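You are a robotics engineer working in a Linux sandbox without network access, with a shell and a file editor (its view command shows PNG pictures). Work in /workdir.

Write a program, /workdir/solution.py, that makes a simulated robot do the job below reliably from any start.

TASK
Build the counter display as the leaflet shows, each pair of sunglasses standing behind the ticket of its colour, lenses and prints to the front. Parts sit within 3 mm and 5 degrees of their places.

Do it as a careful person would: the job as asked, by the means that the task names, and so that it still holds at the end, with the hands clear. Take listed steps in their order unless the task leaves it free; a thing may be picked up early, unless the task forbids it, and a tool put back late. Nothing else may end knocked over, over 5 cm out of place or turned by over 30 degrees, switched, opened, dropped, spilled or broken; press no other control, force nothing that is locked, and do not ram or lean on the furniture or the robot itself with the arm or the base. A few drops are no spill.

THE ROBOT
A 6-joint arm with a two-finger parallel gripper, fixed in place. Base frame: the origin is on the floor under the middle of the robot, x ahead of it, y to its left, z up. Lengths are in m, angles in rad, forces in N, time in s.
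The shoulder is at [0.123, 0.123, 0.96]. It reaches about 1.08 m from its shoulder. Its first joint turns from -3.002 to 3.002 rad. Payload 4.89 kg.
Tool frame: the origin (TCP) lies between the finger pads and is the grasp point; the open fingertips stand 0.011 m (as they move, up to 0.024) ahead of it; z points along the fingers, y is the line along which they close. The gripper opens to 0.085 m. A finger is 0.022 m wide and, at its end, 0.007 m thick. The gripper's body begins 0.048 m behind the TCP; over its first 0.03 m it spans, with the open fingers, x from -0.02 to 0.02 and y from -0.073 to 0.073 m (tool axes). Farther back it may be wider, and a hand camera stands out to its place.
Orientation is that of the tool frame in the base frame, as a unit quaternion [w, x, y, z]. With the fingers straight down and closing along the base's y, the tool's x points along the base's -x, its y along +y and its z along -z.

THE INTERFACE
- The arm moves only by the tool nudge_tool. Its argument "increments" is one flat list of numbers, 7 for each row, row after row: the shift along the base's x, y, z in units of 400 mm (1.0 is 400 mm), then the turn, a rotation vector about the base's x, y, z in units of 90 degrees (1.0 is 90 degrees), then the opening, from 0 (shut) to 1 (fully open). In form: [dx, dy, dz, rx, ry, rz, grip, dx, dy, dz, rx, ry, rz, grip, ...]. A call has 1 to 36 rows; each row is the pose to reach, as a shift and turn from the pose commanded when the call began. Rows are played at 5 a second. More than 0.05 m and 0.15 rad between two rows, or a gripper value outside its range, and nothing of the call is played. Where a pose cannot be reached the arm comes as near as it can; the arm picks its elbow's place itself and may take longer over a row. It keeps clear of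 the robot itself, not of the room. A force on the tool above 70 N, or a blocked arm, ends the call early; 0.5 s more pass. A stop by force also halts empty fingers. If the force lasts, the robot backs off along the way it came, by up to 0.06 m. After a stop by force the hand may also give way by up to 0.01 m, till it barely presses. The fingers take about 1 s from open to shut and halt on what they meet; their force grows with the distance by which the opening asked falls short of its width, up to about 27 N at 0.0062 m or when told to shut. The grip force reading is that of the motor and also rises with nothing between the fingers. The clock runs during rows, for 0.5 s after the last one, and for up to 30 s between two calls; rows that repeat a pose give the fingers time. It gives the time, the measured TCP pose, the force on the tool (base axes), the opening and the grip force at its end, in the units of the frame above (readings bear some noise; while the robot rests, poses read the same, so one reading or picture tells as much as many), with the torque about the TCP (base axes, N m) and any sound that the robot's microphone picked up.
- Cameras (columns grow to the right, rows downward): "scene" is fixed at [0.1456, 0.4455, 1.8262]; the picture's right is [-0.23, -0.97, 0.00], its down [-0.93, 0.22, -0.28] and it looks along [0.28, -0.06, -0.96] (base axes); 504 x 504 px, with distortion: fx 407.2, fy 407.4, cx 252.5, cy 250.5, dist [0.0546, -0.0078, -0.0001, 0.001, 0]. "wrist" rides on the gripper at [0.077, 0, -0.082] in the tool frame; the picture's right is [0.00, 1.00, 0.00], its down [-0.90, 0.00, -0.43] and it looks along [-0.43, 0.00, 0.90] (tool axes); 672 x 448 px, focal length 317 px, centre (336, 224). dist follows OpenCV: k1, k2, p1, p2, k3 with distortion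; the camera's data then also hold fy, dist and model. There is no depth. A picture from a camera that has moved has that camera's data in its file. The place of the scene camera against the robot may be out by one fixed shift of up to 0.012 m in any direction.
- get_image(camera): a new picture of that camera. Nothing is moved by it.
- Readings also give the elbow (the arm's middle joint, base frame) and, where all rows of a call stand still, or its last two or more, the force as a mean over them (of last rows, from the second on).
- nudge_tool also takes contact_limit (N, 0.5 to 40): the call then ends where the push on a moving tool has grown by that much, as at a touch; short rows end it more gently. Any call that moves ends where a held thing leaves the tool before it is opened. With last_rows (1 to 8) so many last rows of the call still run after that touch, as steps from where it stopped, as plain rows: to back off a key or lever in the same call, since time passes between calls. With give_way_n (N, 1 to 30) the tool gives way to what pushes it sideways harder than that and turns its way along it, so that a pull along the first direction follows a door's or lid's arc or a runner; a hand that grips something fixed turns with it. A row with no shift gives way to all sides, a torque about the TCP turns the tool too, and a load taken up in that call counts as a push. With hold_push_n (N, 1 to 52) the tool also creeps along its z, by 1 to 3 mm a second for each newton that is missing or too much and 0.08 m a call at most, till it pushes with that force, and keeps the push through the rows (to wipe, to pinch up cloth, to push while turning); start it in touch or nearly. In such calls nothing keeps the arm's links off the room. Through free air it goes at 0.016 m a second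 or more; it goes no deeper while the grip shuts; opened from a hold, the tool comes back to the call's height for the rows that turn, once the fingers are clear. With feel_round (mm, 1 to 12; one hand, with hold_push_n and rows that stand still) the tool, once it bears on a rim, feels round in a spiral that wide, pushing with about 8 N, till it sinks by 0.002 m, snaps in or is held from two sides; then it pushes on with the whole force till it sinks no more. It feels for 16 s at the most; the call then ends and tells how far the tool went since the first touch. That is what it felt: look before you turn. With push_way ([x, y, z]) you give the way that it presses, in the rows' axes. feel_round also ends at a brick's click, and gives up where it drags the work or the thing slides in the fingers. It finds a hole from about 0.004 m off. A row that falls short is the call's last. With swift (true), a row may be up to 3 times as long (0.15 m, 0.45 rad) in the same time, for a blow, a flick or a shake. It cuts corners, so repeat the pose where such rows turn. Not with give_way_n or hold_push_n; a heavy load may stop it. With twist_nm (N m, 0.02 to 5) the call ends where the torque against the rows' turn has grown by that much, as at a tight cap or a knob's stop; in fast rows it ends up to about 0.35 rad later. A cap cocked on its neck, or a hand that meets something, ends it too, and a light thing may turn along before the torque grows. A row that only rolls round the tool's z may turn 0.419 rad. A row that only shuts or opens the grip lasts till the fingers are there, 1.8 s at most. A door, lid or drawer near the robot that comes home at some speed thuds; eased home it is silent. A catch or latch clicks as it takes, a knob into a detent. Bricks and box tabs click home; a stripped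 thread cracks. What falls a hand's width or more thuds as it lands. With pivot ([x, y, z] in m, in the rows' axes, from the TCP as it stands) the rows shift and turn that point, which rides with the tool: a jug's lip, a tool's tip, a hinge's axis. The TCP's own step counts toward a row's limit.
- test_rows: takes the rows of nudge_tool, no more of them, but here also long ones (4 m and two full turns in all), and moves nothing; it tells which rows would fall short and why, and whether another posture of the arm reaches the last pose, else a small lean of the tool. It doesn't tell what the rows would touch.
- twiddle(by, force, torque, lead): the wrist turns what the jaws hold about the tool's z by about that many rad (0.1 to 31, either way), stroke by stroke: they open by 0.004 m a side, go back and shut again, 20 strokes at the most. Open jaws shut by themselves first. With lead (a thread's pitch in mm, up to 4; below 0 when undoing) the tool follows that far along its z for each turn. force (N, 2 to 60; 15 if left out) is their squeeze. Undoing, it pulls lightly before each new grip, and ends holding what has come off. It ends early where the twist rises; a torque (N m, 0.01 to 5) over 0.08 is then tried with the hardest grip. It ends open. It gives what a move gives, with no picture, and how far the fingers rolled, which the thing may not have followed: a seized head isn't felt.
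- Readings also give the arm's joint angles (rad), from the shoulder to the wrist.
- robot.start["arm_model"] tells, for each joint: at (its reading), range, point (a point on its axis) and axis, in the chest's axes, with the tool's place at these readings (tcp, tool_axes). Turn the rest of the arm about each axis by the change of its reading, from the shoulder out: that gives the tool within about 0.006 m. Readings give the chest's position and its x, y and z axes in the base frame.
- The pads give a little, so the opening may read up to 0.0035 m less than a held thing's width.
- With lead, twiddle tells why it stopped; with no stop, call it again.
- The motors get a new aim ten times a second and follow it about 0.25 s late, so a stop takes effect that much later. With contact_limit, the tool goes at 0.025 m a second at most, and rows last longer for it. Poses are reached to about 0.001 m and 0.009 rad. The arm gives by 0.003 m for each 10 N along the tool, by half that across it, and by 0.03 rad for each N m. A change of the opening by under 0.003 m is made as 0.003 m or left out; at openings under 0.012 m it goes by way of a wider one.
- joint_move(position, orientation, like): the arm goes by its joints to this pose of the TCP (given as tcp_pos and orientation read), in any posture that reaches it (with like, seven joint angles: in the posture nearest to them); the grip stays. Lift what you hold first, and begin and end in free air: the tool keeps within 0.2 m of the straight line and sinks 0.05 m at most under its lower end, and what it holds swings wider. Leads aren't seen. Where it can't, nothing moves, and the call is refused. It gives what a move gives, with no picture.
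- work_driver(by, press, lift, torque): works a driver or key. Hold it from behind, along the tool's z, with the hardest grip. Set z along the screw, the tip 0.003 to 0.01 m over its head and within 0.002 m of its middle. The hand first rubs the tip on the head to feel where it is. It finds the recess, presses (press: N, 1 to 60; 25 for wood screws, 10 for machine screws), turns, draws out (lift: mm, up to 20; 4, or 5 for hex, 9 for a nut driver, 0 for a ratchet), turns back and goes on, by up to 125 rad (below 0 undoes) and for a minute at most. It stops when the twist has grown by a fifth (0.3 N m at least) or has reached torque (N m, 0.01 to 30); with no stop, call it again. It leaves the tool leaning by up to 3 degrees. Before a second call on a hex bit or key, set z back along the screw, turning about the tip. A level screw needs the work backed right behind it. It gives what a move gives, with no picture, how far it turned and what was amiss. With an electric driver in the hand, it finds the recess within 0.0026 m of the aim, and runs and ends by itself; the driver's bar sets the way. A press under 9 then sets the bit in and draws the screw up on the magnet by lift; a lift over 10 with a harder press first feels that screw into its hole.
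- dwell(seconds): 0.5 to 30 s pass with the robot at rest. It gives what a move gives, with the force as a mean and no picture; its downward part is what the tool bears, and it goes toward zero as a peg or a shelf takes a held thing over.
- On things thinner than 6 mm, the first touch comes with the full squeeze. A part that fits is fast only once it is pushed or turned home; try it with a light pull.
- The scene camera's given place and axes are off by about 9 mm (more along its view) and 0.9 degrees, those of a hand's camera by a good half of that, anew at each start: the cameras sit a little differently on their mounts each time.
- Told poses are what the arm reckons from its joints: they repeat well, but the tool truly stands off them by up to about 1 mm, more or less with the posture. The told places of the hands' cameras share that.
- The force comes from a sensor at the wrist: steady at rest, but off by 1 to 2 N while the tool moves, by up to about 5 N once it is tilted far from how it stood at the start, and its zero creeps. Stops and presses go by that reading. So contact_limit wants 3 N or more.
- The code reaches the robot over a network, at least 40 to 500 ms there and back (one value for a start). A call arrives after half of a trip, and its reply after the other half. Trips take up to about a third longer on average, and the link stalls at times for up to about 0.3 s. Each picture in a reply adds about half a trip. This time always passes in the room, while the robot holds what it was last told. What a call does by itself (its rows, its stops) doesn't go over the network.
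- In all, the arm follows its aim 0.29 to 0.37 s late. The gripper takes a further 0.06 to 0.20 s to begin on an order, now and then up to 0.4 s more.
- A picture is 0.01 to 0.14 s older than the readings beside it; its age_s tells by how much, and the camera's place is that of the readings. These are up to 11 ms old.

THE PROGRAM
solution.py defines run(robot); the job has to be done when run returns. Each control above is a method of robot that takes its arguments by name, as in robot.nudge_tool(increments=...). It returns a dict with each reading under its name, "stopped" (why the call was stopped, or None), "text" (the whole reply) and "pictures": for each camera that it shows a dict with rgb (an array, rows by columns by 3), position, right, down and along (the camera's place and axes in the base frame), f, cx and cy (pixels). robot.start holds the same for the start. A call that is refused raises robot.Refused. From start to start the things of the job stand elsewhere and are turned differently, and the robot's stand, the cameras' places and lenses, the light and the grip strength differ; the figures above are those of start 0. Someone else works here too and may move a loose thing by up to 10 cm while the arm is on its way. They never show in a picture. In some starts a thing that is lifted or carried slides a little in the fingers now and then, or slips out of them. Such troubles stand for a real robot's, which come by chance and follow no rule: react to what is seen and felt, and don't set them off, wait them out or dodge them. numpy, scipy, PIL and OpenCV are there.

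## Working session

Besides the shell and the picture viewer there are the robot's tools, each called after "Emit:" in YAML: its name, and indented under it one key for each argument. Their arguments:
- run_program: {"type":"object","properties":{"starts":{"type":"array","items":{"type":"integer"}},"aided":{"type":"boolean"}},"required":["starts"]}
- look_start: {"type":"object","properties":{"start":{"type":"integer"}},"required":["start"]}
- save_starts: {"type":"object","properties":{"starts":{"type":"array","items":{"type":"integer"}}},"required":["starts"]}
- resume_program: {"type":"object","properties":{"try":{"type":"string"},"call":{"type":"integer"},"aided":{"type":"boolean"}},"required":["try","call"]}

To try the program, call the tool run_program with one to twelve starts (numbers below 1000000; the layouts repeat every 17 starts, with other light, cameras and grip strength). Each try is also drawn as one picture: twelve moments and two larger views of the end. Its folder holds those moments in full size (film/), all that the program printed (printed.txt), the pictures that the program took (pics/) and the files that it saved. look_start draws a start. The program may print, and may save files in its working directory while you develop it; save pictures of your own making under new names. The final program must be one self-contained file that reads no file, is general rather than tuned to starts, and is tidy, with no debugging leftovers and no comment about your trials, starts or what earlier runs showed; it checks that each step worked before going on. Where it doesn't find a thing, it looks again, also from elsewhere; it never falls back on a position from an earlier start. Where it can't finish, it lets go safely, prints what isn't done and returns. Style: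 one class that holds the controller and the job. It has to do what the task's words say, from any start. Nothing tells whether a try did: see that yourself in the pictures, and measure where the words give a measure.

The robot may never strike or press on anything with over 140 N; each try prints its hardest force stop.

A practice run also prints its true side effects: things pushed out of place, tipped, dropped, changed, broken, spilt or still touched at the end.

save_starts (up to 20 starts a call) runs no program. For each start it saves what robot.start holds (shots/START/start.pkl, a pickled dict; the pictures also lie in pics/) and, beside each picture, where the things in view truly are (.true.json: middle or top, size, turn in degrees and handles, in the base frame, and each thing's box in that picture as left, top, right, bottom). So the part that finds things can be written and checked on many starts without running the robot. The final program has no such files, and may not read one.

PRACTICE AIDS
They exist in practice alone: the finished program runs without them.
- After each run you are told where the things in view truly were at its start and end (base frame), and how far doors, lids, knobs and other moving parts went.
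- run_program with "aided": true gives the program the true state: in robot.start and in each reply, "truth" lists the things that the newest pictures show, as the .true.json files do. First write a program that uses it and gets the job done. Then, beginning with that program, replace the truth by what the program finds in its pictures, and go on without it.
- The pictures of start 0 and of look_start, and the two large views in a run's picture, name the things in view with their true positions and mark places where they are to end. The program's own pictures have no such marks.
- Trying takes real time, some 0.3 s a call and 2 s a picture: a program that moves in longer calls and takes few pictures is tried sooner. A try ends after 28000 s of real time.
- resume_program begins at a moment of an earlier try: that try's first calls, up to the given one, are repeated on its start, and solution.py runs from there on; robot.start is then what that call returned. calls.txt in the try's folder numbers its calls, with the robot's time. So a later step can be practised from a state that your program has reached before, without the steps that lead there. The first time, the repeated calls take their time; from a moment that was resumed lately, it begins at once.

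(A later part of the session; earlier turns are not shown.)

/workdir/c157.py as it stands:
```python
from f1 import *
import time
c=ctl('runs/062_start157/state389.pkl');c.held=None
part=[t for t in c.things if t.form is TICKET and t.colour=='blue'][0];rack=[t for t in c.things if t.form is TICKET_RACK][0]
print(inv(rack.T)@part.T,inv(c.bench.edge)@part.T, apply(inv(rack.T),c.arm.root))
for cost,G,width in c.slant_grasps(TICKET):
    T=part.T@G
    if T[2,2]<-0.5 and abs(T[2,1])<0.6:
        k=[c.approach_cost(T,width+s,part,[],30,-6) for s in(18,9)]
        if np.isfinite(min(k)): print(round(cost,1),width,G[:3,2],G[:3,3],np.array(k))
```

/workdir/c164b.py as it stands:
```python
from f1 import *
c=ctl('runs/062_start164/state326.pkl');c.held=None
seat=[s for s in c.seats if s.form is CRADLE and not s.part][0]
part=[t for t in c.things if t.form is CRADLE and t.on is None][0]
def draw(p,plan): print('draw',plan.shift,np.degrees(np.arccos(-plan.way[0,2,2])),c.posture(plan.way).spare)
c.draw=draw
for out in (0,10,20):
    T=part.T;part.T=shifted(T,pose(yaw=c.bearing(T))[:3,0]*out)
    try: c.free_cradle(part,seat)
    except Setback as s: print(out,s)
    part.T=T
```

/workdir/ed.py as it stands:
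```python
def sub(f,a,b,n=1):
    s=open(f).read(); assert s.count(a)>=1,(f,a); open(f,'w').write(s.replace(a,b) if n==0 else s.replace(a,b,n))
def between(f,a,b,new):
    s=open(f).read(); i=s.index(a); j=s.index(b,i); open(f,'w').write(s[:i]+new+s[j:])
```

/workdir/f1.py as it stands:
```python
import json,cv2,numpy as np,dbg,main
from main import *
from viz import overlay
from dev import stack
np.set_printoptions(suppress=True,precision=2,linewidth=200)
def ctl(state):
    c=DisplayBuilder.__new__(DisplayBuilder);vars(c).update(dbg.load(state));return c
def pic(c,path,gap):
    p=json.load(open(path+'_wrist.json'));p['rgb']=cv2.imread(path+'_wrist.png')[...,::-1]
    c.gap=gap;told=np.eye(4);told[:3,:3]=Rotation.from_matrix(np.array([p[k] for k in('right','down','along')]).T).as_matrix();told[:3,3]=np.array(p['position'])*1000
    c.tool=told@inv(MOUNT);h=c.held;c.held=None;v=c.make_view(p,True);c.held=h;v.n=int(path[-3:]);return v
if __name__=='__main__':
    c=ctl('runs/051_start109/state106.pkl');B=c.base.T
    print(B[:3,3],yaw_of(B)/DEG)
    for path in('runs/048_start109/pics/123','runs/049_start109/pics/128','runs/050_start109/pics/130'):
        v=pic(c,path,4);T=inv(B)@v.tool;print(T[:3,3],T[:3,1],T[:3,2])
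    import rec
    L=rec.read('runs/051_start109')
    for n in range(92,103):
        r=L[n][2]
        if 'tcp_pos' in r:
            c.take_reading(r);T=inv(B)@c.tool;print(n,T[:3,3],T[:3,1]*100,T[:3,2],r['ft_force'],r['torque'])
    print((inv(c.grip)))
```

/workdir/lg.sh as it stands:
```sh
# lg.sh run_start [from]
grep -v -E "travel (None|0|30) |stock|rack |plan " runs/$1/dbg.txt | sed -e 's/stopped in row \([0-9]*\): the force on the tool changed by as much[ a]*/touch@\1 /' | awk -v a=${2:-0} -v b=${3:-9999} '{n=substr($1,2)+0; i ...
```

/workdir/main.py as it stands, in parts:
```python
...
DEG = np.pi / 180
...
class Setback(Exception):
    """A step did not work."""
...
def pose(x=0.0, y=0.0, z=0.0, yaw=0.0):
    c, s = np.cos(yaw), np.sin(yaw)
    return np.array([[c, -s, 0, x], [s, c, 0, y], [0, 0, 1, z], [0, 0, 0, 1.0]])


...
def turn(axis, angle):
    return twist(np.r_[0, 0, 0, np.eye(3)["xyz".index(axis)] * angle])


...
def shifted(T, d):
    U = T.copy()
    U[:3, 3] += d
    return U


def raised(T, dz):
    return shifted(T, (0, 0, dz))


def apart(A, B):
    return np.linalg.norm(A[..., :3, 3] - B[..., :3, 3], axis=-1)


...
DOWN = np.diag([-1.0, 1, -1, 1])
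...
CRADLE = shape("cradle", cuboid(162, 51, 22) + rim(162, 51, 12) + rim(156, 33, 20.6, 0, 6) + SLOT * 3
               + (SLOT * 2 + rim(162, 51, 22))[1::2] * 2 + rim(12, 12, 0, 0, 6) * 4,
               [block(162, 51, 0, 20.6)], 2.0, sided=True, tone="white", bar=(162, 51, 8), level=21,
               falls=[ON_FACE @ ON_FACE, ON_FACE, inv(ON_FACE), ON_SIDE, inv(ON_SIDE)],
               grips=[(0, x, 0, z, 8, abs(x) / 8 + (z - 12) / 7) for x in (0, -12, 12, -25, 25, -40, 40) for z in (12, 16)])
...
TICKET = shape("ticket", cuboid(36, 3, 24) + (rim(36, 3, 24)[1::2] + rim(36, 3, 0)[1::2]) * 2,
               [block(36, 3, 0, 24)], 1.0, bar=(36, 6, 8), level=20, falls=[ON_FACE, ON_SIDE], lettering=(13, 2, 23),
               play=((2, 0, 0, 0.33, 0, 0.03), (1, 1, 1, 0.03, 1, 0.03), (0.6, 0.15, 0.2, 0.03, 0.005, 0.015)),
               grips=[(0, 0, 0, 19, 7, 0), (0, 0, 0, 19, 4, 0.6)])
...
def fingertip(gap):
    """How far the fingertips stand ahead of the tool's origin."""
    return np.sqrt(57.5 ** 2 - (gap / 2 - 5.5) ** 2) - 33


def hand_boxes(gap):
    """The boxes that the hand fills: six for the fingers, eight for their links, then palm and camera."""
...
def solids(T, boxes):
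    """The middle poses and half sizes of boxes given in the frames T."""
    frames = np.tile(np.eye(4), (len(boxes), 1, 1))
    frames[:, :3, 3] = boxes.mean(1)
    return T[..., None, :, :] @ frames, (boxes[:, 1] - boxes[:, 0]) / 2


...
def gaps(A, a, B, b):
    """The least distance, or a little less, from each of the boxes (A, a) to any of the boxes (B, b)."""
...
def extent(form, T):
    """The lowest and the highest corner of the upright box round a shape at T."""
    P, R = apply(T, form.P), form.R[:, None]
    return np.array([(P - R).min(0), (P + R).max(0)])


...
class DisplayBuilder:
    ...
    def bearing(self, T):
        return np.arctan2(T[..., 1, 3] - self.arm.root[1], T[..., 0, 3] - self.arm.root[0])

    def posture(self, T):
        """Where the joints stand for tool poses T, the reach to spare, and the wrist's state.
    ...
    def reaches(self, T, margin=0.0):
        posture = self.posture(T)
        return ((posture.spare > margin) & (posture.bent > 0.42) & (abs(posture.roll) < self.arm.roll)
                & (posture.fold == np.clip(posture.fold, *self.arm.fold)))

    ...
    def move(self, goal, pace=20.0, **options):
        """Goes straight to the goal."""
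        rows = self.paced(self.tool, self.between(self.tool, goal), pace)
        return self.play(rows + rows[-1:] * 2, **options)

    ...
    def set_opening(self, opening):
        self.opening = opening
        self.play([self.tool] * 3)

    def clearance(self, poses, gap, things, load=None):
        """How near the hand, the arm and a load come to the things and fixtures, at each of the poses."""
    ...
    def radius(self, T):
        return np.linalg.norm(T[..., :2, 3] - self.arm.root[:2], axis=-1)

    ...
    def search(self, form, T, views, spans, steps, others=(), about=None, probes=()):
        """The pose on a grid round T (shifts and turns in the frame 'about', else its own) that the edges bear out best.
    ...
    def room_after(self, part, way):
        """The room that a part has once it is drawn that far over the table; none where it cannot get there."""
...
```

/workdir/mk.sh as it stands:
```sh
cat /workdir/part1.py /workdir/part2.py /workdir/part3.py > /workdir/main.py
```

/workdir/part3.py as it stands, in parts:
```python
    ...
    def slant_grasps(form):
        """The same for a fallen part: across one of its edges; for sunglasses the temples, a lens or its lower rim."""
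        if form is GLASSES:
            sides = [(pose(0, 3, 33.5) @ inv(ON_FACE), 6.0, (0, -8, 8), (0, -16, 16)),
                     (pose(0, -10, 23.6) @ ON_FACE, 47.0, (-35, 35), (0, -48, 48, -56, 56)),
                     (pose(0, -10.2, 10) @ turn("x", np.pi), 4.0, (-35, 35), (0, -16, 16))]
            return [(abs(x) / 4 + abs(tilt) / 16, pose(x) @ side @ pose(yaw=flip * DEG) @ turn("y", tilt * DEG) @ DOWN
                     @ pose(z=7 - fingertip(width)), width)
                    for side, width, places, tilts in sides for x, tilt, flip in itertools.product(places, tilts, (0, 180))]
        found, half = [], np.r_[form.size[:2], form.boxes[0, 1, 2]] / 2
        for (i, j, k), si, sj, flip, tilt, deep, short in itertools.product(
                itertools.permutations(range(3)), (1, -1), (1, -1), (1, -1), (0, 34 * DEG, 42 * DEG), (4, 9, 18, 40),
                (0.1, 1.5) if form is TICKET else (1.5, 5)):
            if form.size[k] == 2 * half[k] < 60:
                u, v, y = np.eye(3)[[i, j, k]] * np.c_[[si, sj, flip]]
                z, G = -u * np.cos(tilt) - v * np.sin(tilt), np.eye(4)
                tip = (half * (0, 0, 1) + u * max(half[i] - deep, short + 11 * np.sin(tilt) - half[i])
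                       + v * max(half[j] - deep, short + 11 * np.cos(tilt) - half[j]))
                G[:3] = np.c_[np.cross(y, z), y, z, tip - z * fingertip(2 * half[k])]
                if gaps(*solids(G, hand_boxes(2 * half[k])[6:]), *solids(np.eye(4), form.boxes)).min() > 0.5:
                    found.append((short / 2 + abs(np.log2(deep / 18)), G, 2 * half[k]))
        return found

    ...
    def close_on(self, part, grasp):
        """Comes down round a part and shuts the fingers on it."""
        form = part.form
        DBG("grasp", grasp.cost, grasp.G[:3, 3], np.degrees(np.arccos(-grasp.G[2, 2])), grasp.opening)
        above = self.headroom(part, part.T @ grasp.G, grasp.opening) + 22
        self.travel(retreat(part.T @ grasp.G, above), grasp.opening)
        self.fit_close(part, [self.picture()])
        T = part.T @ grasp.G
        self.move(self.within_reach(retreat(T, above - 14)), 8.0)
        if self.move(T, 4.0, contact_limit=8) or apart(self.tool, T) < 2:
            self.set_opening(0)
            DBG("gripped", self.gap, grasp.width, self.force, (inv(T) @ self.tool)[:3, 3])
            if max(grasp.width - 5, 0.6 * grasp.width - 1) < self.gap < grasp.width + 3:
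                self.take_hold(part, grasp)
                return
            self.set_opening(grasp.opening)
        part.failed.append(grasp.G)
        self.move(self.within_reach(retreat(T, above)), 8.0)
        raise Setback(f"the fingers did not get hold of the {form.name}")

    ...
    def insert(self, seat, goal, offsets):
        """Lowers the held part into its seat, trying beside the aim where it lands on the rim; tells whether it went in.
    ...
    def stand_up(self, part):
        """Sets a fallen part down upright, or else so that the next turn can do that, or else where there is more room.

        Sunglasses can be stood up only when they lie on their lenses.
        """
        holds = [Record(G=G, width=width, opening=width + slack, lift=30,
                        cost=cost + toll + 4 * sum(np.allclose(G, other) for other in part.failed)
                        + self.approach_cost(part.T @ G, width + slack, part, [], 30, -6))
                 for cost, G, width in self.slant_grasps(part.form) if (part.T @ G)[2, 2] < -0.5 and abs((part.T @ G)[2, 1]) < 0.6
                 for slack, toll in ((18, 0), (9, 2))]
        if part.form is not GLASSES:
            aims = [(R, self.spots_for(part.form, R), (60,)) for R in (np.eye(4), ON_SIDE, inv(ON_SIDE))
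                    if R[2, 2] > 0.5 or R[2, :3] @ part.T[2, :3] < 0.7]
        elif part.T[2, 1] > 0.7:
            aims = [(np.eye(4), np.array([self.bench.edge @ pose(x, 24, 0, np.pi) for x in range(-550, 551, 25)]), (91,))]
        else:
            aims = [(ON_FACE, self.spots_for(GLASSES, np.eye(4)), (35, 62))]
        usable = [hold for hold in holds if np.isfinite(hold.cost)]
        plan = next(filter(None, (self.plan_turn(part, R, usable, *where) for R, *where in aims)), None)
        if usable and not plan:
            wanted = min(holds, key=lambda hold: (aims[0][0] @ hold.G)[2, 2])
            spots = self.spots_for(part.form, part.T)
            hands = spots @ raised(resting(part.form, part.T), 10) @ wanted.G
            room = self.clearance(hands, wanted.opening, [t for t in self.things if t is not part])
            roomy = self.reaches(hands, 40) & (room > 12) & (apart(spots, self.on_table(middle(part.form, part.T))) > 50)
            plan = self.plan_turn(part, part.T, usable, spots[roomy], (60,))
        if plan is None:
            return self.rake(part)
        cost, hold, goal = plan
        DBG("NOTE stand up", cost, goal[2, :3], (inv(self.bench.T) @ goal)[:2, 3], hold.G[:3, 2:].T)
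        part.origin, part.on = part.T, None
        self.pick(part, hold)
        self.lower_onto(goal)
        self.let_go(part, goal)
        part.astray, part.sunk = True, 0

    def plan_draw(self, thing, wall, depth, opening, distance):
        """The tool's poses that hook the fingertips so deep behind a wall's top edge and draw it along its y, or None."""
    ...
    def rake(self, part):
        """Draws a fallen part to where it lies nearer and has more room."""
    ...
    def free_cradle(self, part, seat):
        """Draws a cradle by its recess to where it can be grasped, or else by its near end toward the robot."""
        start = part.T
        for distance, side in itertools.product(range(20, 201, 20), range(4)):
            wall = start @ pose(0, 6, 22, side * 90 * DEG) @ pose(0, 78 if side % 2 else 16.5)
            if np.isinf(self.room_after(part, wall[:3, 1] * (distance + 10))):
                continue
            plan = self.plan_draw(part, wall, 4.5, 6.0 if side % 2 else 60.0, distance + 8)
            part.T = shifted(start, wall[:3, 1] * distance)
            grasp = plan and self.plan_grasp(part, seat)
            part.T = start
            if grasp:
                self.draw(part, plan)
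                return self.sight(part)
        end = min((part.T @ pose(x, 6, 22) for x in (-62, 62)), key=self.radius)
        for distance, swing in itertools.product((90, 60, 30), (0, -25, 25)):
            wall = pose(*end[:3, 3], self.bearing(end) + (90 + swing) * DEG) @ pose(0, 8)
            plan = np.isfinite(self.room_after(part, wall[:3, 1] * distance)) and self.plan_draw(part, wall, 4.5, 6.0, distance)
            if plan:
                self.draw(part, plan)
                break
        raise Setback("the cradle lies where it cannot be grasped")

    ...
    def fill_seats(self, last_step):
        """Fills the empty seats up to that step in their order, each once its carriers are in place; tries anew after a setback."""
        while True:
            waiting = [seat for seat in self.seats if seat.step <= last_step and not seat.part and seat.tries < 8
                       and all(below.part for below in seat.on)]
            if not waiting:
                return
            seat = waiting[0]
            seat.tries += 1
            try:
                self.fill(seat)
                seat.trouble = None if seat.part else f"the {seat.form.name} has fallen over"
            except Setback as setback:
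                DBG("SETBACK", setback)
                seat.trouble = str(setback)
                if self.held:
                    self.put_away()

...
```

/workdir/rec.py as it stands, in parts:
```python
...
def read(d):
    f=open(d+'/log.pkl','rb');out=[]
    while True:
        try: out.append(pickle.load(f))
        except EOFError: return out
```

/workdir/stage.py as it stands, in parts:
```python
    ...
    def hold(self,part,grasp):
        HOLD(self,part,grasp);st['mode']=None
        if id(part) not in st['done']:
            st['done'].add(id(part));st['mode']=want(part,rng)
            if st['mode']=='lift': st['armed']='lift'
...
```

```bash
cd /workdir && python3 c157.py | grep " 36.0 " | sort -t'[' -k4 | awk 'NR%3==0' | head -30; cat >> c164b.py <<'E'
end = min((part.T @ pose(x, 6, 22) for x in (-62, 62)), key=c.radius)
others=[t for t in c.things if t is not part]
wall = pose(*end[:3, 3], c.bearing(end) + (90) * DEG) @ pose(0, 8)
print(c.radius(end),[c.room_after(part, wall[:3, 1] * d) for d in (30,60,90)])
depth,opening=4.5,6.
for tilt,flip in itertools.product((40,50,58,66),(1,-1)):
    hook = pose(0, -depth * max(np.tan(tilt * DEG), 0) - 4, -depth, flip * 90 * DEG)
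    T = wall @ hook @ turn("y", flip * tilt * DEG) @ DOWN @ pose(11 * flip, 0, -fingertip(opening))
    way = np.array([raised(T, 35), raised(T, 15)] + [shifted(T, wall[:3, 1] * d) for d in np.linspace(0, 64, 8)])
    p=c.posture(way)
    print(tilt,flip,'spare',p.spare.min().round(),'bent',p.bent.min().round(2),'roll',abs(p.roll).max().round(2),c.arm.roll,'fold',p.fold.min().round(2),p.fold.max().round(2),c.reaches(way,3).all(),'room',c.clearance(way,opening,others).round())
E
python3 c164b.py
```

```text
1.0 36.0 [0. 1. 0.] [  0.   -21.72  15.  ] [19.22 14.48]
2.9 36.0 [0. 1. 0.] [  0.   -23.12   4.  ] [3.97 4.71]
2.9 36.0 [0. 1. 0.] [  0.   -23.12  20.  ] [39.75 37.7 ]
1.8 36.0 [0.   0.83 0.56] [  0.   -25.32  -3.93] [4.16 4.83]
1.8 36.0 [0.   0.74 0.67] [  0.   -24.55  -6.47] [4.27 4.89]
2.9 36.0 [0.   0.74 0.67] [  0.   -24.55 -11.47] [4.27 4.89]
2.9 36.0 [0.   0.67 0.74] [  0.   -23.65 -13.19] [4.37 4.94]
1.8 36.0 [0.   0.56 0.83] [  0.   -22.05 -10.17] [4.52 5.03]
2.2 36.0 [0. 1. 0.] [  0.   -21.72   4.  ] [4.61 5.65]
1.0 36.0 [0.   0.83 0.56] [  0.   -23.92  -3.93] [4.87 5.81]
1.8 36.0 [0. 1. 0.] [  0.   -23.12   9.  ] [4.99 4.71]
1.0 36.0 [0. 1. 0.] [  0.   -21.72   9.  ] [4.99 5.65]
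2.2 36.0 [0.   0.74 0.67] [  0.   -23.15 -11.47] [5.02 5.9 ]
0.8 36.0 [0.   0.56 0.83] [  0.   -22.05  -2.82] [5.1  5.54]
1.0 36.0 [0.   0.67 0.74] [  0.   -22.25  -8.19] [5.15 5.98]
2.2 36.0 [0.   0.67 0.74] [  0.   -22.25 -13.19] [5.15 5.98]
1.9 36.0 [0.   0.67 0.74] [  0.   -23.65  -2.05] [5.26 5.62]
1.0 36.0 [0.   0.56 0.83] [  0.   -20.65 -10.17] [5.37 6.1 ]
0.8 36.0 [0.   0.74 0.67] [  0.   -24.55  -1.15] [5.4  5.69]
1.9 36.0 [0.   0.74 0.67] [  0.   -24.55  -1.15] [5.4  5.69]
1.9 36.0 [0.   0.83 0.56] [  0.   -25.32   0.45] [5.64 5.8 ]
0.0 36.0 [0.   0.56 0.83] [  0.   -20.65  -1.42] [6.19 6.86]
0.0 36.0 [0.   0.67 0.74] [  0.   -22.25  -0.65] [6.43 6.98]
1.2 36.0 [0.   0.67 0.74] [  0.   -22.25  -0.65] [6.43 6.98]
1.2 36.0 [0.   0.74 0.67] [  0.   -23.15   0.25] [6.65 7.09]
0.0 36.0 [0. 1. 0.] [  0.   -21.72  11.1 ] [6.74 6.04]
0.0 36.0 [0.   0.83 0.56] [  0.   -23.92   1.85] [7.   7.26]
1.2 36.0 [0.   0.83 0.56] [  0.   -23.92   1.85] [7.   7.26]
1.9 36.0 [0. 1. 0.] [  0.   -23.12  11.5 ] [7.22 6.43]
0.8 36.0 [0. 1. 0.] [  0.   -23.12  12.5 ] [8.79 7.64]
0 the cradle lies where it cannot be grasped
10 the cradle lies where it cannot be grasped
20 the cradle lies where it cannot be grasped
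1032.4536672646989 [-inf, -inf, np.float32(34.259827)]
40 1 spare 28.0 bent 0.99 roll 3.02 2.93433 fold 1.02 1.28 False room [-25. -25. -25. -34. -43. -50. -50. -50. -46. -37.]
40 -1 spare 28.0 bent 0.99 roll 0.13 2.93433 fold 1.02 1.28 True room [-25. -25. -25. -34. -43. -50. -50. -50. -46. -37.]
50 1 spare 44.0 bent 0.99 roll 3.04 2.93433 fold 1.33 1.57 False room [-41. -36. -36. -43. -49. -41. -32. -23. -14.  -6.]
50 -1 spare 44.0 bent 0.99 roll 0.11 2.93433 fold 1.33 1.57 True room [-41. -36. -36. -43. -49. -41. -32. -23. -14. -11.]
58 1 spare 49.0 bent 0.99 roll 3.05 2.93433 fold 1.54 1.77 False room [-44. -44. -44. -49. -40. -32. -23. -14.  -8.  -9.]
58 -1 spare 49.0 bent 0.99 roll 0.1 2.93433 fold 1.54 1.77 True room [-44. -44. -44. -49. -40. -32. -23. -14. -15. -18.]
66 1 spare 45.0 bent 0.99 roll 3.07 2.93433 fold 1.72 1.95 False room [-47. -47. -47. -46. -37. -28. -24. -24. -22. -20.]
66 -1 spare 45.0 bent 0.99 roll 0.08 2.93433 fold 1.72 1.95 True room [-47. -47. -47. -46. -37. -28. -24. -24. -22. -20.]
```

```bash
cd /workdir && python3 - <<'E'
from ed import sub
sub('part3.py','''        Sunglasses can be stood up only when they lie on their lenses.
''','''        Sunglasses can be stood up only when they lie on their lenses. A hold that has to push a neighbour aside is tried only once.
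''')
sub('part3.py','''        usable = [hold for hold in holds if np.isfinite(hold.cost)]
''','''        tried = any(np.allclose(hold.G, other) for hold in holds for other in part.failed)
        usable = [hold for hold in holds if hold.cost < (26 if tried else np.inf)]
''')
sub('part3.py','''        if plan is None:
            return self.rake(part)
''','''        if plan is None:
            part.failed = []
            return self.rake(part)
''')
sub('part3.py','''        part.astray, part.sunk = True, 0
''','''        part.astray, part.sunk, part.failed = True, 0, []
''')
sub('part3.py','seat.tries < 8','seat.tries < 10')
E
sh mk.sh; cat > c157b.py <<'E'
from f1 import *
c=ctl('runs/062_start157/state389.pkl');c.held=None
part=[t for t in c.things if t.form is TICKET and t.colour=='blue'][0];DBG.echo=True
def pick(p,h): raise Setback('pick %s %s'%(h.width,h.cost))
c.pick=pick
try: c.stand_up(part)
except Setback as s: print(s)
E
time python3 c157b.py
cat > c164c.py <<'E'
from f1 import *
for st in (247,326):
  c=ctl('runs/062_start164/state%d.pkl'%st);c.held=None
  part=max([t for t in c.things if t.form is CRADLE and t.on is None],key=lambda t:c.radius(t.T))
  for x in (62,50,35):
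    end = min((part.T @ pose(s*x, 6, 22) for s in (-1, 1)), key=c.radius)
    out=[]
    for swing in range(-60,61,15):
        wall = pose(*end[:3, 3], c.bearing(end) + (90+swing) * DEG) @ pose(0, 8)
        p=c.plan_draw(part, wall, 4.5, 6.0, 50)
        out.append((swing,p and round(np.degrees(np.arccos(-p.way[0,2,2]))),[round(max(float(c.room_after(part, wall[:3, 1] * d)),-1)) for d in (50,90)]))
    print(st,x,out)
E
python3 c164c.py
```

```text
#0 NOTE stand up 19.8 [0.00 -1.00 0.00] [-502.2 -236.7] [[0.00 0.83 0.56] [0.00 -25.3 -3.93]]
pick 36.0 5.91341561951879
247 62 [(-60, None, [43, 64]), (-45, None, [46, 53]), (-30, None, [45, 47]), (-15, None, [42, 47]), (0, None, [-1, 33]), (15, None, [-1, 16]), (30, None, [-1, -1]), (45, None, [-1, -1]), (60, None, [-1, -1])]
247 50 [(-60, None, [43, 63]), (-45, None, [46, 52]), (-30, None, [45, 47]), (-15, None, [41, 48]), (0, None, [-1, 32]), (15, None, [-1, 15]), (30, None, [-1, -1]), (45, None, [-1, -1]), (60, None, [-1, -1])]
247 35 [(-60, None, [43, 63]), (-45, None, [46, 52]), (-30, 50, [45, 47]), (-15, None, [41, 48]), (0, None, [-1, 31]), (15, None, [-1, 15]), (30, None, [-1, -1]), (45, None, [-1, -1]), (60, None, [-1, -1])]
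326 62 [(-60, None, [43, 81]), (-45, None, [46, 86]), (-30, None, [46, 81]), (-15, None, [42, 57]), (0, None, [35, 34]), (15, None, [-1, 16]), (30, None, [-1, -1]), (45, None, [-1, -1]), (60, None, [-1, -1])]
326 50 [(-60, None, [43, 81]), (-45, None, [46, 86]), (-30, 58, [46, 80]), (-15, None, [42, 57]), (0, None, [-1, 34]), (15, None, [-1, 16]), (30, None, [-1, -1]), (45, None, [-1, -1]), (60, None, [-1, -1])]
326 35 [(-60, None, [44, 81]), (-45, None, [46, 86]), (-30, None, [46, 79]), (-15, None, [41, 56]), (0, None, [-1, 33]), (15, None, [-1, 15]), (30, None, [-1, -1]), (45, None, [-1, -1]), (60, None, [-1, -1])]
real	0m4.981s
user	0m4.661s
sys	0m0.359s
```

```bash
cd /workdir && cat > c164c.py <<'E'
from f1 import *
c=ctl('runs/062_start164/state326.pkl');c.held=None
part=max([t for t in c.things if t.form is CRADLE and t.on is None],key=lambda t:c.radius(t.T))
others=[t for t in c.things if t is not part];depth,opening=4.5,6.
for x in (64,):
    end = min((part.T @ pose(s*x, 6, 22) for s in (-1, 1)), key=c.radius)
    for swing in (-45,-38,-30,-22,-15,-8):
      wall = pose(*end[:3, 3], c.bearing(end) + (90+swing) * DEG) @ pose(0, 8);out=[]
      for tilt,flip in itertools.product((30,40,50,58),(1,)):
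        hook = pose(0, -depth * max(np.tan(tilt * DEG), 0) - 4, -depth, flip * 90 * DEG)
        T = wall @ hook @ turn("y", flip * tilt * DEG) @ DOWN @ pose(11 * flip, 0, -fingertip(opening))
        way = np.array([raised(T, 35), raised(T, 15)] + [shifted(T, wall[:3, 1] * d) for d in np.linspace(0, 54, 8)])
        p=c.posture(way);r=c.clearance(way,opening,others)
        out.append('%d: spare %d roll %.2f room %d/%d'%(tilt,p.spare.min(),abs(p.roll).max(),r[2],r.min()))
      print(x,swing,out)
E
python3 c164c.py
```

```text
64 -45 ['30: spare -33 roll 2.48 room -5/-5', '40: spare -16 roll 2.51 room 10/10', '50: spare -9 roll 2.57 room 15/15', '58: spare -11 roll 2.64 room 17/17']
64 -38 ['30: spare -24 roll 2.60 room -16/-16', '40: spare -4 roll 2.64 room -4/-4', '50: spare 4 roll 2.69 room 12/12', '58: spare 3 roll 2.75 room 16/16']
64 -30 ['30: spare -14 roll 2.75 room -30/-30', '40: spare 6 roll 2.78 room -15/-17', '50: spare 18 roll 2.82 room -9/-12', '58: spare 18 roll 2.86 room 6/-5']
64 -22 ['30: spare -7 roll 2.89 room -39/-41', '40: spare 16 roll 2.91 room -24/-41', '50: spare 29 roll 2.94 room -22/-35', '58: spare 31 roll 2.97 room -22/-22']
64 -15 ['30: spare -2 roll 3.01 room -34/-42', '40: spare 22 roll 3.02 room -27/-50', '50: spare 37 roll 3.04 room -36/-48', '58: spare 40 roll 3.05 room -45/-48']
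64 -8 ['30: spare 0 roll 3.13 room -31/-43', '40: spare 27 roll 3.13 room -27/-49', '50: spare 42 roll 3.13 room -41/-48', '58: spare 46 roll 3.14 room -48/-49']
```

```bash
cd /workdir && python3 - <<'E'
from ed import sub
sub('part3.py','itertools.product((90, 60, 30), (0, -25, 25))','itertools.product((100, 50), sorted(range(-48, 49, 4), key=abs))')
sub('part3.py','for x in (-62, 62)), key=self.radius)','for x in (-63, 63)), key=self.radius)')
E
sh mk.sh; time python3 c164b.py | head -6; python3 - <<'E'
import sys;sys.path.insert(0,'/workdir')
from f1 import *
c=ctl('runs/062_start164/state324.pkl');print([(i,s.form.name,s.colour) for i,s in enumerate(c.seats) if not s.part])
c=ctl('runs/062_start157/state375.pkl');print([(i,s.form.name,s.colour) for i,s in enumerate(c.seats) if not s.part])
E
echo "dict(state='062_start164/state324',seats=[11])" > resume.txt
```

```text
draw [-84.61 -53.3    0.  ] 50.00000000000001 [10.58  8.88  7.28 18.32 29.25 40.07 50.76 61.34 71.79 82.11]
0 the cradle lies where it cannot be grasped
draw [-80.66 -59.11   0.  ] 58.00000000000001 [ 9.75  7.06  4.72 16.32 27.82 39.22 50.52 61.72 72.8  83.76]
10 the cradle lies where it cannot be grasped
20 the cradle lies where it cannot be grasped
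1032.4536672646989 [-inf, -inf, np.float32(34.259827)]
[(11, 'cradle', None), (12, 'ticket', 'blue'), (13, 'ticket', 'yellow'), (14, 'ticket', 'pink'), (15, 'ticket', 'green'), (16, 'sunglasses', 'blue'), (17, 'sunglasses', 'yellow'), (18, 'sunglasses', 'pink'), (19, 'sunglasses', 'green')]
[(12, 'ticket', 'blue'), (13, 'ticket', 'yellow'), (14, 'ticket', 'pink'), (15, 'ticket', 'green'), (16, 'sunglasses', 'blue'), (17, 'sunglasses', 'yellow'), (18, 'sunglasses', 'pink'), (19, 'sunglasses', 'green')]
real	0m1.072s
user	0m1.173s
sys	0m0.069s
```

Emit:
resume_program:
  try: "062_start164"
  call: 324
  aided: true

```text
start 164: the program ran to its end; ended at 909 s after 51 calls; force stops 0; side effects: none; picture: runs/063_start164/film.png
truly, at the start (base frame, m): display base middle [0.532, 0.659, 0.751], turned 140.0 degrees; short post middle [0.841, 0.193, 0.763], turned -2.0 degrees; display cradle middle [0.223, 0.644, 0.751], turned -58.0 degrees; blue ticket middle [0.39, 0.454, 0.757], turned -47.0 degrees; blue sunglasses middle [0.738, 0.391, 0.764], turned -48.0 degrees; short post middle [0.883, 0.527, 0.763], turned 107.0 degrees; display cradle middle [0.238, 0.761, 0.751], turned -45.0 degrees; yellow ticket middle [0.349, 0.498, 0.757], turned -47.0 degrees; yellow sunglasses middle [0.766, 0.468, 0.764], turned 120.0 degrees; tall post middle [0.765, 0.236, 0.794], turned -43.0 degrees; display cradle middle [0.299, 0.823, 0.751], turned -45.0 degrees; pink ticket middle [0.308, 0.542, 0.757], turned -47.0 degrees; pink sunglasses middle [0.58, 0.319, 0.764], turned 127.0 degrees; tall post middle [0.8, 0.273, 0.794], turned -43.0 degrees; display cradle middle [0.389, 0.918, 0.751], turned 117.0 degrees; green ticket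 middle [0.431, 0.41, 0.757], turned -47.0 degrees
truly, at the end (base frame, m): display base middle [0.532, 0.659, 0.751], turned 140.0 degrees; display cradle middle [0.637, 0.651, 0.793], turned 140.0 degrees; blue sunglasses middle [0.738, 0.391, 0.764], turned -48.0 degrees; display cradle middle [0.589, 0.596, 0.843], turned 140.0 degrees; yellow ticket middle [0.349, 0.498, 0.757], turned -47.0 degrees; yellow sunglasses middle [0.766, 0.468, 0.764], turned 120.0 degrees; display cradle middle [0.507, 0.761, 0.793], turned 140.0 degrees; pink ticket middle [0.308, 0.542, 0.757], turned -47.0 degrees; pink sunglasses middle [0.58, 0.319, 0.764], turned 127.0 degrees; tall post middle [0.457, 0.701, 0.794], turned -40.0 degrees; display cradle middle [0.461, 0.706, 0.843], turned 140.0 degrees; green ticket middle [0.431, 0.41, 0.757], turned -47.0 degrees; green sunglasses middle [0.675, 0.364, 0.764], turned -34.0 degrees; grooved upright middle [0.541, 0.554, 0.829], turned 140.0 degrees; grooved upright middle [0.427, 0.651, 0.829], turned -40.0 degrees; acrylic mirror middle [0.485, 0.602, 0.831], turned -40.0 degrees
```

```bash
cd /workdir && sh lg.sh 063_start164 | grep -E "draw|SETBACK|moved|grasp|placed"; echo "dict(state='062_start157/state375',seats=[12])" > resume.txt
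```

```text
#3 draw [-84.6 -53.3 0.00] 50.0
#7 drawn [-0.50 2.10 1.50] [0.60 0.31 0.35]
#9 SETBACK the cradle lies where it cannot be grasped
#11 moved? cradle None 0.04 848 0.70 62.9
#11 draw [-67.7 -73.6 0.00] 50.0
#15 drawn [0.00 2.30 1.50] [0.38 0.18 0.13]
#17 SETBACK the cradle lies where it cannot be grasped
#19 moved? cradle None 0.13 668 0.75 22.7
#19 draw [-30.6 -60.7 0.03] 9.98
#23 drawn [-0.20 0.70 0.40] [-0.04 -0.54 -0.08]
#27 grasp 14.1 [40.0 0.00 24.9] 0.00 73.0
#29 pregrasp 0.94 518 [0.57 -0.17 0.20] [-0.00 0.00 0.01]
#51 placed cradle 801 (0.84 0.58 [0.18 0.84 -0.41] [0.12 -0.02 -0.23]) (0.84 0.58 [0.18 0.84 -0.41] [0.12 -0.02 -0.23])
```

Emit:
resume_program:
  try: "062_start157"
  call: 375
  aided: true

```text
start 157: the program ran to its end; ended at 1290 s after 121 calls; force stops 0; side effects: none; picture: runs/064_start157/film.png
truly, at the start (base frame, m): display base middle [0.668, 0.539, 0.751], turned -47.0 degrees; short post middle [0.664, 0.276, 0.763], turned -137.0 degrees; display cradle middle [0.259, 0.683, 0.751], turned 141.0 degrees; blue ticket middle [0.508, 0.391, 0.757], turned -38.0 degrees; blue sunglasses middle [0.835, 0.301, 0.764], turned -45.0 degrees; short post middle [0.898, 0.465, 0.763], turned -3.0 degrees; display cradle middle [0.358, 0.555, 0.751], turned 60.0 degrees; yellow ticket middle [0.46, 0.428, 0.757], turned -38.0 degrees; yellow sunglasses middle [0.868, 0.343, 0.764], turned -47.0 degrees; tall post middle [0.926, 0.153, 0.794], turned -30.0 degrees; display cradle middle [0.392, 0.712, 0.751], turned -44.0 degrees; pink ticket middle [0.413, 0.465, 0.757], turned -38.0 degrees; pink sunglasses middle [0.633, 0.232, 0.764], turned -42.0 degrees; tall post middle [0.951,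 0.196, 0.794], turned -30.0 degrees; display cradle middle [0.471, 0.816, 0.751], turned 30.0 degrees; green ticket middle [0.555, 0.353, 0.757], turned -38.0 degrees
truly, at the end (base frame, m): display base middle [0.645, 0.518, 0.751], turned -47.0 degrees; display cradle middle [0.542, 0.538, 0.793], turned -47.0 degrees; blue ticket middle [0.493, 0.364, 0.741], turned -31.0 degrees; blue sunglasses middle [0.835, 0.301, 0.764], turned -45.0 degrees; short post middle [0.661, 0.418, 0.769], turned 43.0 degrees; display cradle middle [0.657, 0.414, 0.793], turned -47.0 degrees; yellow ticket middle [0.461, 0.428, 0.757], turned -38.0 degrees; yellow sunglasses middle [0.868, 0.343, 0.764], turned -47.0 degrees; display cradle middle [0.71, 0.462, 0.843], turned -47.0 degrees; pink ticket middle [0.414, 0.465, 0.757], turned -38.0 degrees; pink sunglasses middle [0.633, 0.232, 0.764], turned -42.0 degrees; display cradle middle [0.594, 0.587, 0.843], turned -47.0 degrees; green ticket middle [0.555, 0.354, 0.757], turned -38.0 degrees; green sunglasses middle [0.775, 0.227, 0.764], turned -79.0 degrees; grooved upright middle [0.647, 0.623, 0.829], turned -47.0 degrees; grooved upright middle [0.75, 0.513, 0.829], turned -47.0 degrees
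```

```bash
cd /workdir && sh lg.sh 064_start157 | grep -v -E "align|travel" | cut -c1-190 | head -50
```

```text
#1 ===== ticket blue [-85.0 -81.5 57.0]
#8 NOTE recover (0.85 0.55 666 None [-25.3 -27.8 -10.4] [-0.00 1.00 -0.00]) (0.85 0.51 726 None [-25.2 -27.9 -10.2] [0.00 1.00 -0.10])
#10 lettering ticket blue 99.5 9.00 False
#10 NOTE stand up 46.1 [1.00 0.00 0.00] [-232.6 -230.7] [[-0.67 0.74 0.00] [30.1 -23.9 12.0]]
#10 grasp 40.7 [30.1 -23.9 12.0] 90.0 33.0
#12 pregrasp 0.83 234 [0.54 0.19 0.51] [-0.00 -0.23 0.00]
#14   move touch@4 [-0.24 0.01 5.25] gap 33.2 F [-0.40 -3.80 -0.10] ()
#15 SETBACK the fingers did not get hold of the ticket
#15 ===== ticket blue [-85.0 -81.5 57.0]
#22 NOTE recover (0.87 0.57 624 None [-0.53 -0.33 0.41] [-0.00 -1.00 -0.00]) (0.87 0.57 624 None [-0.54 -0.33 0.47] [-0.00 1.00 -0.00]) (0.85 0.52 639 None [-0.22 -0.29 0
#24 lettering ticket blue 101.4 8.50 True
#24 NOTE stand up 19.6 [0.00 -1.00 0.00] [-502.1 -236.7] [[0.00 0.83 0.56] [0.00 -25.3 -3.93]]
#24 grasp 5.71 [0.00 -25.3 -3.93] 124.0 54.0
#26 pregrasp 0.93 192 [0.74 0.16 -0.03] [0.00 -0.25 0.00]
#29   move stopped in row 1: the held thing left the tool; the commande [0.00 -0.10 0.30] gap 10.1 F [-2.00 -2.00 0.40] ()
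#29 gripped 10.1 36.0 [-2.00 -2.00 0.40] [0.02 0.21 -0.17]
#31 SETBACK the fingers did not get hold of the ticket
#31 ===== ticket blue [-85.0 -81.5 57.0]
#39 NOTE recover (0.83 0.59 597 None [14.5 -3.72 -0.13] [0.00 1.00 0.00]) (0.86 0.53 633 None [14.5 -3.65 -0.40] [-0.00 -1.00 0.00]) (0.86 0.53 633 None [14.5 -3.65 -0.44
#41 lettering ticket blue 98.2 16.5 False
#41 NOTE stand up 16.8 [-0.00 -1.00 0.00] [-227.4 -237.9] [[0.00 0.74 0.67] [0.00 -24.5 -11.5]]
#41 grasp 7.10 [0.00 -24.5 -11.5] 132.0 54.0
#43 pregrasp 0.98 174 [-0.11 0.27 -0.47] [0.00 0.10 -0.00]
#46 gripped 0.00 36.0 [-1.90 -2.90 -1.20] [-0.25 -0.51 -0.27]
#48 SETBACK the fingers did not get hold of the ticket
#48 ===== ticket blue [-85.0 -81.5 57.0]
#55 NOTE recover (0.83 0.57 585 None [0.07 0.33 0.20] [0.00 1.00 0.00]) (0.82 0.56 585 None [0.09 0.31 0.11] [-0.00 -1.00 0.00]) (0.85 0.53 660 None [0.09 0.43 0.29] [-0.
#57 lettering ticket blue 97.1 16.5 False
#57 NOTE stand up 17.0 [-0.00 -1.00 0.00] [-227.4 -237.9] [[0.00 0.67 0.74] [0.00 -23.6 -13.2]]
#57 grasp 7.23 [0.00 -23.6 -13.2] 138.0 54.0
#59 pregrasp 0.77 182 [-0.31 0.24 0.39] [-0.00 -0.32 0.00]
#62 gripped 0.00 36.0 [-1.90 -3.70 -0.80] [0.18 0.33 -0.06]
#64 SETBACK the fingers did not get hold of the ticket
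#64 ===== ticket blue [-85.0 -81.5 57.0]
#71 NOTE recover (0.83 0.58 600 None [-5.15 5.74 0.45] [0.00 1.00 -0.00]) (0.80 0.58 603 None [-5.22 5.52 0.28] [-0.00 -1.00 0.00]) (0.78 0.53 570 None [-5.23 5.64 0.46] 
#73 lettering ticket blue 99.9 15.0 False
#73 NOTE stand up 20.2 [-0.00 -1.00 -0.00] [-475.8 -237.1] [[0.00 0.83 0.56] [0.00 -25.3 -8.93]]
#73 grasp 7.12 [0.00 -25.3 -8.93] 124.0 54.0
#75 pregrasp 0.87 192 [0.33 0.35 -0.89] [0.00 2.10 0.00]
#78 gripped 0.00 36.0 [-2.10 -2.40 -1.40] [-0.06 -0.28 0.08]
#80 SETBACK the fingers did not get hold of the ticket
#80 ===== ticket blue [-85.0 -81.5 57.0]
#87 NOTE recover (0.87 0.56 609 None [-0.28 0.66 0.14] [-0.00 1.00 -0.00]) (0.87 0.55 609 None [-0.30 0.62 0.02] [0.00 -1.00 -0.00]) (0.80 0.53 608 None [-0.18 1.00 0.28]
#89 lettering ticket blue 96.5 8.50 False
#89 NOTE stand up 21.1 [-0.00 -1.00 0.00] [-475.6 -237.1] [[0.00 0.83 0.56] [0.00 -23.9 -8.93]]
#89 grasp 7.02 [0.00 -23.9 -8.93] 124.0 54.0
#91 pregrasp 0.70 192 [0.42 0.32 0.14] [-0.00 -0.04 0.00]
#94 gripped 0.00 36.0 [-4.60 -2.60 3.50] [0.32 -0.70 -1.56]
#96 SETBACK the fingers did not get hold of the ticket
#96 ===== ticket blue [-85.0 -81.5 57.0]
```

```bash
cd /workdir && cat > tk.py <<'E'
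import glob,re
for d in sorted(glob.glob('runs/*_start*')):
    try: L=open(d+'/dbg.txt').read().splitlines()
    except: continue
    cur=''
    for i,l in enumerate(L):
        if '=====' in l: cur=l
        if 'NOTE stand up' in l and 'ticket' in cur:
            rest=[]
            for x in L[i+1:]:
                if '=====' in x: break
                m=re.search(r'(grasp \S+ .*|gripped \S+ \S+|SETBACK.*|rested.*)',x)
                if m: rest.append(m[1][-46:] if m[1].startswith('grasp') else m[1][:40])
            print(d[5:],re.sub(r'.*stand up \S+ (\[.*?\]) \[.*?\] \[(\[.*?\]).*',r'\1 \2',l),'|',' | '.join(rest))
E
python3 tk.py | grep -v "062_start157\|064_" | cut -c1-210
```

```text
031_start69 [-1.00 0.00 0.00] [0.56 0.83 0.00] | grasp 21.2 [-22.5 -26.2 12.0] 90.0 33.0 | p 0.48 178 [-0.25 -0.01 0.64] [0.00 0.26 0.00] | gripped 0.00 24.0 | SETBACK the fingers did not get hold of 
031_start69 [-1.00 0.00 0.00] [0.56 0.83 0.00] | grasp 44.3 [-13.5 -26.2 12.0] 90.0 33.0 | p 0.72 180 [-1.90 0.43 2.10] [0.00 -1.11 0.00] | gripped 0.00 24.0 | SETBACK the fingers did not get hold of 
031_start69 [1.00 0.00 0.00] [-0.83 0.56 0.00] | grasp 19.4 [29.0 -22.6 12.0] 90.0 33.0 | 0.86 232 [-0.25 0.11 0.54] [-0.00 -0.24 -0.00] | gripped 0.00 24.0 | SETBACK the fingers did not get hold of 
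031_start69 [1.00 0.00 0.00] [-0.56 0.83 0.00] | grasp 51.2 [22.5 -26.2 12.0] 90.0 33.0 | p 0.78 65 [0.49 -0.15 -0.56] [0.04 -1.01 0.22] | SETBACK the fingers did not get hold of 
038_start78 [-1.00 0.00 0.00] [0.67 -0.74 0.00] | grasp 5.12 [-16.1 25.3 12.0] 90.0 42.0 | p 0.97 174 [1.24 -0.25 0.00] [0.00 -0.02 0.00] | gripped 24.1 24.0 | rested [0.60 -0.10 -1.60] [0.90 0.37 -0.
038_start78 [-1.00 0.00 0.00] [0.56 0.83 0.00] | grasp 4.93 [-13.5 -26.2 12.0] 90.0 42.0 | p 0.95 177 [0.74 0.44 0.33] [-0.00 0.03 -0.00] | gripped 0.00 24.0 | SETBACK the fingers did not get hold of 
038_start78 [-1.00 0.00 0.00] [0.56 0.83 0.00] | grasp 45.4 [-22.5 -26.2 12.0] 90.0 42.0 | 0.99 211 [0.59 -0.14 -0.01] [-0.00 -0.99 0.00] | SETBACK the fingers did not get hold of 
038_start78 [-1.00 0.00 0.00] [0.56 0.83 0.00] | grasp 44.5 [-13.5 -24.8 12.0] 90.0 42.0 | sp 0.89 178 [0.56 0.40 0.54] [0.00 -0.12 0.00] | gripped 24.1 24.0 | rested [0.20 0.60 -2.30] [0.87 0.94 0.71
038_start78 [0.00 0.00 1.00] [0.67 0.00 -0.74] | grasp 3.24 [-25.3 0.00 33.1] 42.0 21.0 | p 0.98 140 [0.05 0.17 -0.40] [1.16 -0.00 0.00] | gripped 3.20 3.00 | rested [-0.90 0.70 -0.80] [-0.13 0.02 0.
038_start80 [0.00 0.00 1.00] [-0.00 -0.74 -0.67] | grasp 5.93 [0.00 23.1 30.5] 48.0 54.0 |  1.00 182 [-0.21 -0.37 -0.57] [0.00 0.52 0.00] | gripped 36.0 36.0 | rested [-0.10 0.70 0.20] [0.17 0.37 -0.6
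038_start80 [0.00 0.00 1.00] [0.00 0.83 -0.56] | grasp 46.6 [0.00 -23.9 22.2] 56.0 54.0 | 0.97 174 [-0.39 -0.02 0.46] [-0.00 0.65 -0.00] | gripped 36.0 36.0 | rested [-1.00 -3.80 1.90] [-0.56 0.43 0.
058_start121 [0.00 0.00 1.00] [0.00 0.56 -0.83] | grasp 3.49 [0.00 -20.7 34.2] 34.0 54.0 | sp 0.63 126 [-0.01 0.31 0.09] [0.00 0.00 0.31] | gripped 35.9 36.0 | rested [-1.30 -1.10 0.90] [-0.04 0.09 -2
061_start148 [-1.00 0.00 0.00] [0.56 0.00 0.83] | grasp 52.7 [-27.6 0.00 -16.2] 146.0 12.0 | p 0.62 101 [2.81 2.17 -0.02] [0.00 0.00 -1.82] | gripped 9.30 3.00 | SETBACK the fingers did not get hold of 
061_start148 [-1.00 0.00 0.00] [0.56 0.00 0.83] | grasp 48.3 [-27.6 0.00 -16.2] 146.0 21.0 | sp 0.52 98 [0.43 -0.16 0.00] [0.00 -0.00 0.43] | SETBACK the fingers did not get hold of 
061_start148 [-1.00 0.00 0.00] [0.56 0.00 0.83] | grasp 54.8 [-27.6 0.00 -16.2] 146.0 21.0 |  0.63 100 [3.22 2.09 -0.03] [-0.00 0.00 -2.75] | SETBACK the fingers did not get hold of 
061_start148 [-1.00 0.00 0.00] [0.74 0.00 0.67] | grasp 51.2 [-32.1 0.00 -12.3] 132.0 21.0 |  0.92 107 [-0.92 2.87 -0.19] [0.00 0.00 -0.64] | SETBACK the fingers did not get hold of 
061_start148 [-1.00 0.00 0.00] [0.67 0.00 0.74] | grasp 50.8 [-30.3 0.00 -14.1] 138.0 12.0 |  0.84 106 [-2.06 2.82 -0.10] [0.00 0.00 -1.68] | gripped 8.70 3.00 | SETBACK the fingers did not get hold of 
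061_start148 [-1.00 0.00 0.00] [0.56 0.83 0.00] | grasp 11.3 [-13.5 -24.8 12.0] 90.0 42.0 | sp 0.94 80 [0.75 0.08 0.02] [0.02 -0.13 -0.02] | gripped 24.9 24.0 | SETBACK the ticket left the fingers
```

```bash
cd /workdir && python3 - <<'E'
from ed import sub
sub('part3.py','''        found, half = [], np.r_[form.size[:2], form.boxes[0, 1, 2]] / 2
''','''        found, half = [], np.r_[form.size[:2], form.boxes[0, 1, 2]] / 2
        pad = np.array([(x, 0, -z) for x in np.arange(-10.75, 11, 0.5) for z in np.arange(0.25, 20, 0.5)])
''')
sub('part3.py','''                if gaps(*solids(G, hand_boxes(2 * half[k])[6:]), *solids(np.eye(4), form.boxes)).min() > 0.5:
                    found.append((short / 2 + abs(np.log2(deep / 18)), G, 2 * half[k]))
''','''                area = (abs(pad @ G[:3, :3].T + tip - half * (0, 0, 1)) < half).all(1).sum() / 4
                if area > 7 and gaps(*solids(G, hand_boxes(2 * half[k])[6:]), *solids(np.eye(4), form.boxes)).min() > 0.5:
                    found.append((short / 2 + abs(np.log2(deep / 18)) + 25 / area, G, 2 * half[k]))
''')
sub('part3.py','''        """Comes down round a part and shuts the fingers on it."""''','''        """Comes down round a part and shuts the fingers on it; round a flat one they first feel for the table."""''')
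sub('part3.py','''apart(self.tool, T) < 2:
            self.set_opening(0)
''','''apart(self.tool, T) < 2:
            if np.ptp(extent(form, part.T)[:, 2]) < 6:
                self.set_opening(grasp.width + 5)
                self.move(raised(T, -3), 0.4, contact_limit=3)
            self.set_opening(0)
''')
E
sh mk.sh; python3 c157b.py; python3 c157.py | grep -c " 36.0 "; cat stage.py
```

```text
#0 NOTE stand up 21.2 [0.00 -1.00 0.00] [-502.2 -236.7] [[0.00 1.00 0.00] [0.00 -21.7 9.00]]
pick 36.0 6.459643792655919
52
# practice only: lets chosen parts fall on their way, to test the recovery
import numpy as np,main,dbg
TRAVEL=main.DisplayBuilder.travel;HOLD=main.DisplayBuilder.take_hold
def install(c,robot,want,seed=0):
    rng=np.random.default_rng(seed);raw=robot.nudge_tool;st=dict(armed=False,done=set(),mode=None)
    def nudge(increments,**k):
        if not st['armed']: return raw(increments=increments,**k)
        mode,st['armed']=st['armed'],False
        rows=np.reshape(increments,(-1,7)).copy()
        if mode=='lift':
            n=min(len(rows)-2,int(rng.integers(4,6)));rows=np.vstack([rows[:n]]+[rows[n-1:n]]*3)
        else:
            n=int(rng.integers(2,max(3,min(len(rows)-1,12))));rows=rows[:n+3]
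        rows[n:,6]=(c.held.width+10)/85
        raw(increments=rows.ravel().tolist())
        r=dict(raw(increments=[0.0]*21));r['stopped']='stopped in row %d: the held thing left the tool (staged)'%n
        dbg.DBG('NOTE staged',mode)
        return r
    def hold(self,part,grasp):
        HOLD(self,part,grasp);st['mode']=None
        if id(part) not in st['done']:
            st['done'].add(id(part));st['mode']=want(part,rng)
            if st['mode']=='lift': st['armed']='lift'
    def trav(self,goal,opening=None):
        if c.held and st['mode']=='travel': st['armed'],st['mode']='travel',None
        return TRAVEL(self,goal,opening)
    robot.nudge_tool=nudge;main.DisplayBuilder.travel=trav;main.DisplayBuilder.take_hold=hold
```

Emit:
resume_program:
  try: "062_start157"
  call: 375
  aided: true

```text
start 157: the program ran to its end; ended at 1187 s after 109 calls; force stops 0; side effects: none; picture: runs/065_start157/film.png
truly, at the start (base frame, m): display base middle [0.668, 0.539, 0.751], turned -47.0 degrees; short post middle [0.664, 0.276, 0.763], turned -137.0 degrees; display cradle middle [0.259, 0.683, 0.751], turned 141.0 degrees; blue ticket middle [0.508, 0.391, 0.757], turned -38.0 degrees; blue sunglasses middle [0.835, 0.301, 0.764], turned -45.0 degrees; short post middle [0.898, 0.465, 0.763], turned -3.0 degrees; display cradle middle [0.358, 0.555, 0.751], turned 60.0 degrees; yellow ticket middle [0.46, 0.428, 0.757], turned -38.0 degrees; yellow sunglasses middle [0.868, 0.343, 0.764], turned -47.0 degrees; tall post middle [0.926, 0.153, 0.794], turned -30.0 degrees; display cradle middle [0.392, 0.712, 0.751], turned -44.0 degrees; pink ticket middle [0.413, 0.465, 0.757], turned -38.0 degrees; pink sunglasses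 middle [0.633, 0.232, 0.764], turned -42.0 degrees; tall post middle [0.951, 0.196, 0.794], turned -30.0 degrees; display cradle middle [0.471, 0.816, 0.751], turned 30.0 degrees; green ticket middle [0.555, 0.353, 0.757], turned -38.0 degrees
truly, at the end (base frame, m): display base middle [0.645, 0.518, 0.751], turned -47.0 degrees; display cradle middle [0.542, 0.538, 0.793], turned -47.0 degrees; blue ticket middle [0.527, 0.524, 0.809], turned -47.0 degrees; blue sunglasses middle [0.835, 0.301, 0.764], turned -45.0 degrees; display cradle middle [0.657, 0.414, 0.793], turned -47.0 degrees; yellow ticket middle [0.461, 0.428, 0.757], turned -38.0 degrees; yellow sunglasses middle [0.868, 0.343, 0.764], turned -47.0 degrees; tall post middle [0.598, 0.591, 0.794], turned -47.0 degrees; display cradle middle [0.71, 0.462, 0.843], turned -47.0 degrees; pink ticket middle [0.414, 0.465, 0.757], turned -38.0 degrees; pink sunglasses middle [0.633, 0.232, 0.764], turned -42.0 degrees; display cradle middle [0.594, 0.587, 0.843], turned -47.0 degrees; green ticket middle [0.555, 0.354, 0.757], turned -38.0 degrees; green sunglasses middle [0.775, 0.227, 0.764], turned -79.0 degrees; grooved upright middle [0.647, 0.623, 0.829], turned -47.0 degrees; grooved upright middle [0.75, 0.513, 0.829], turned -47.0 degrees
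```

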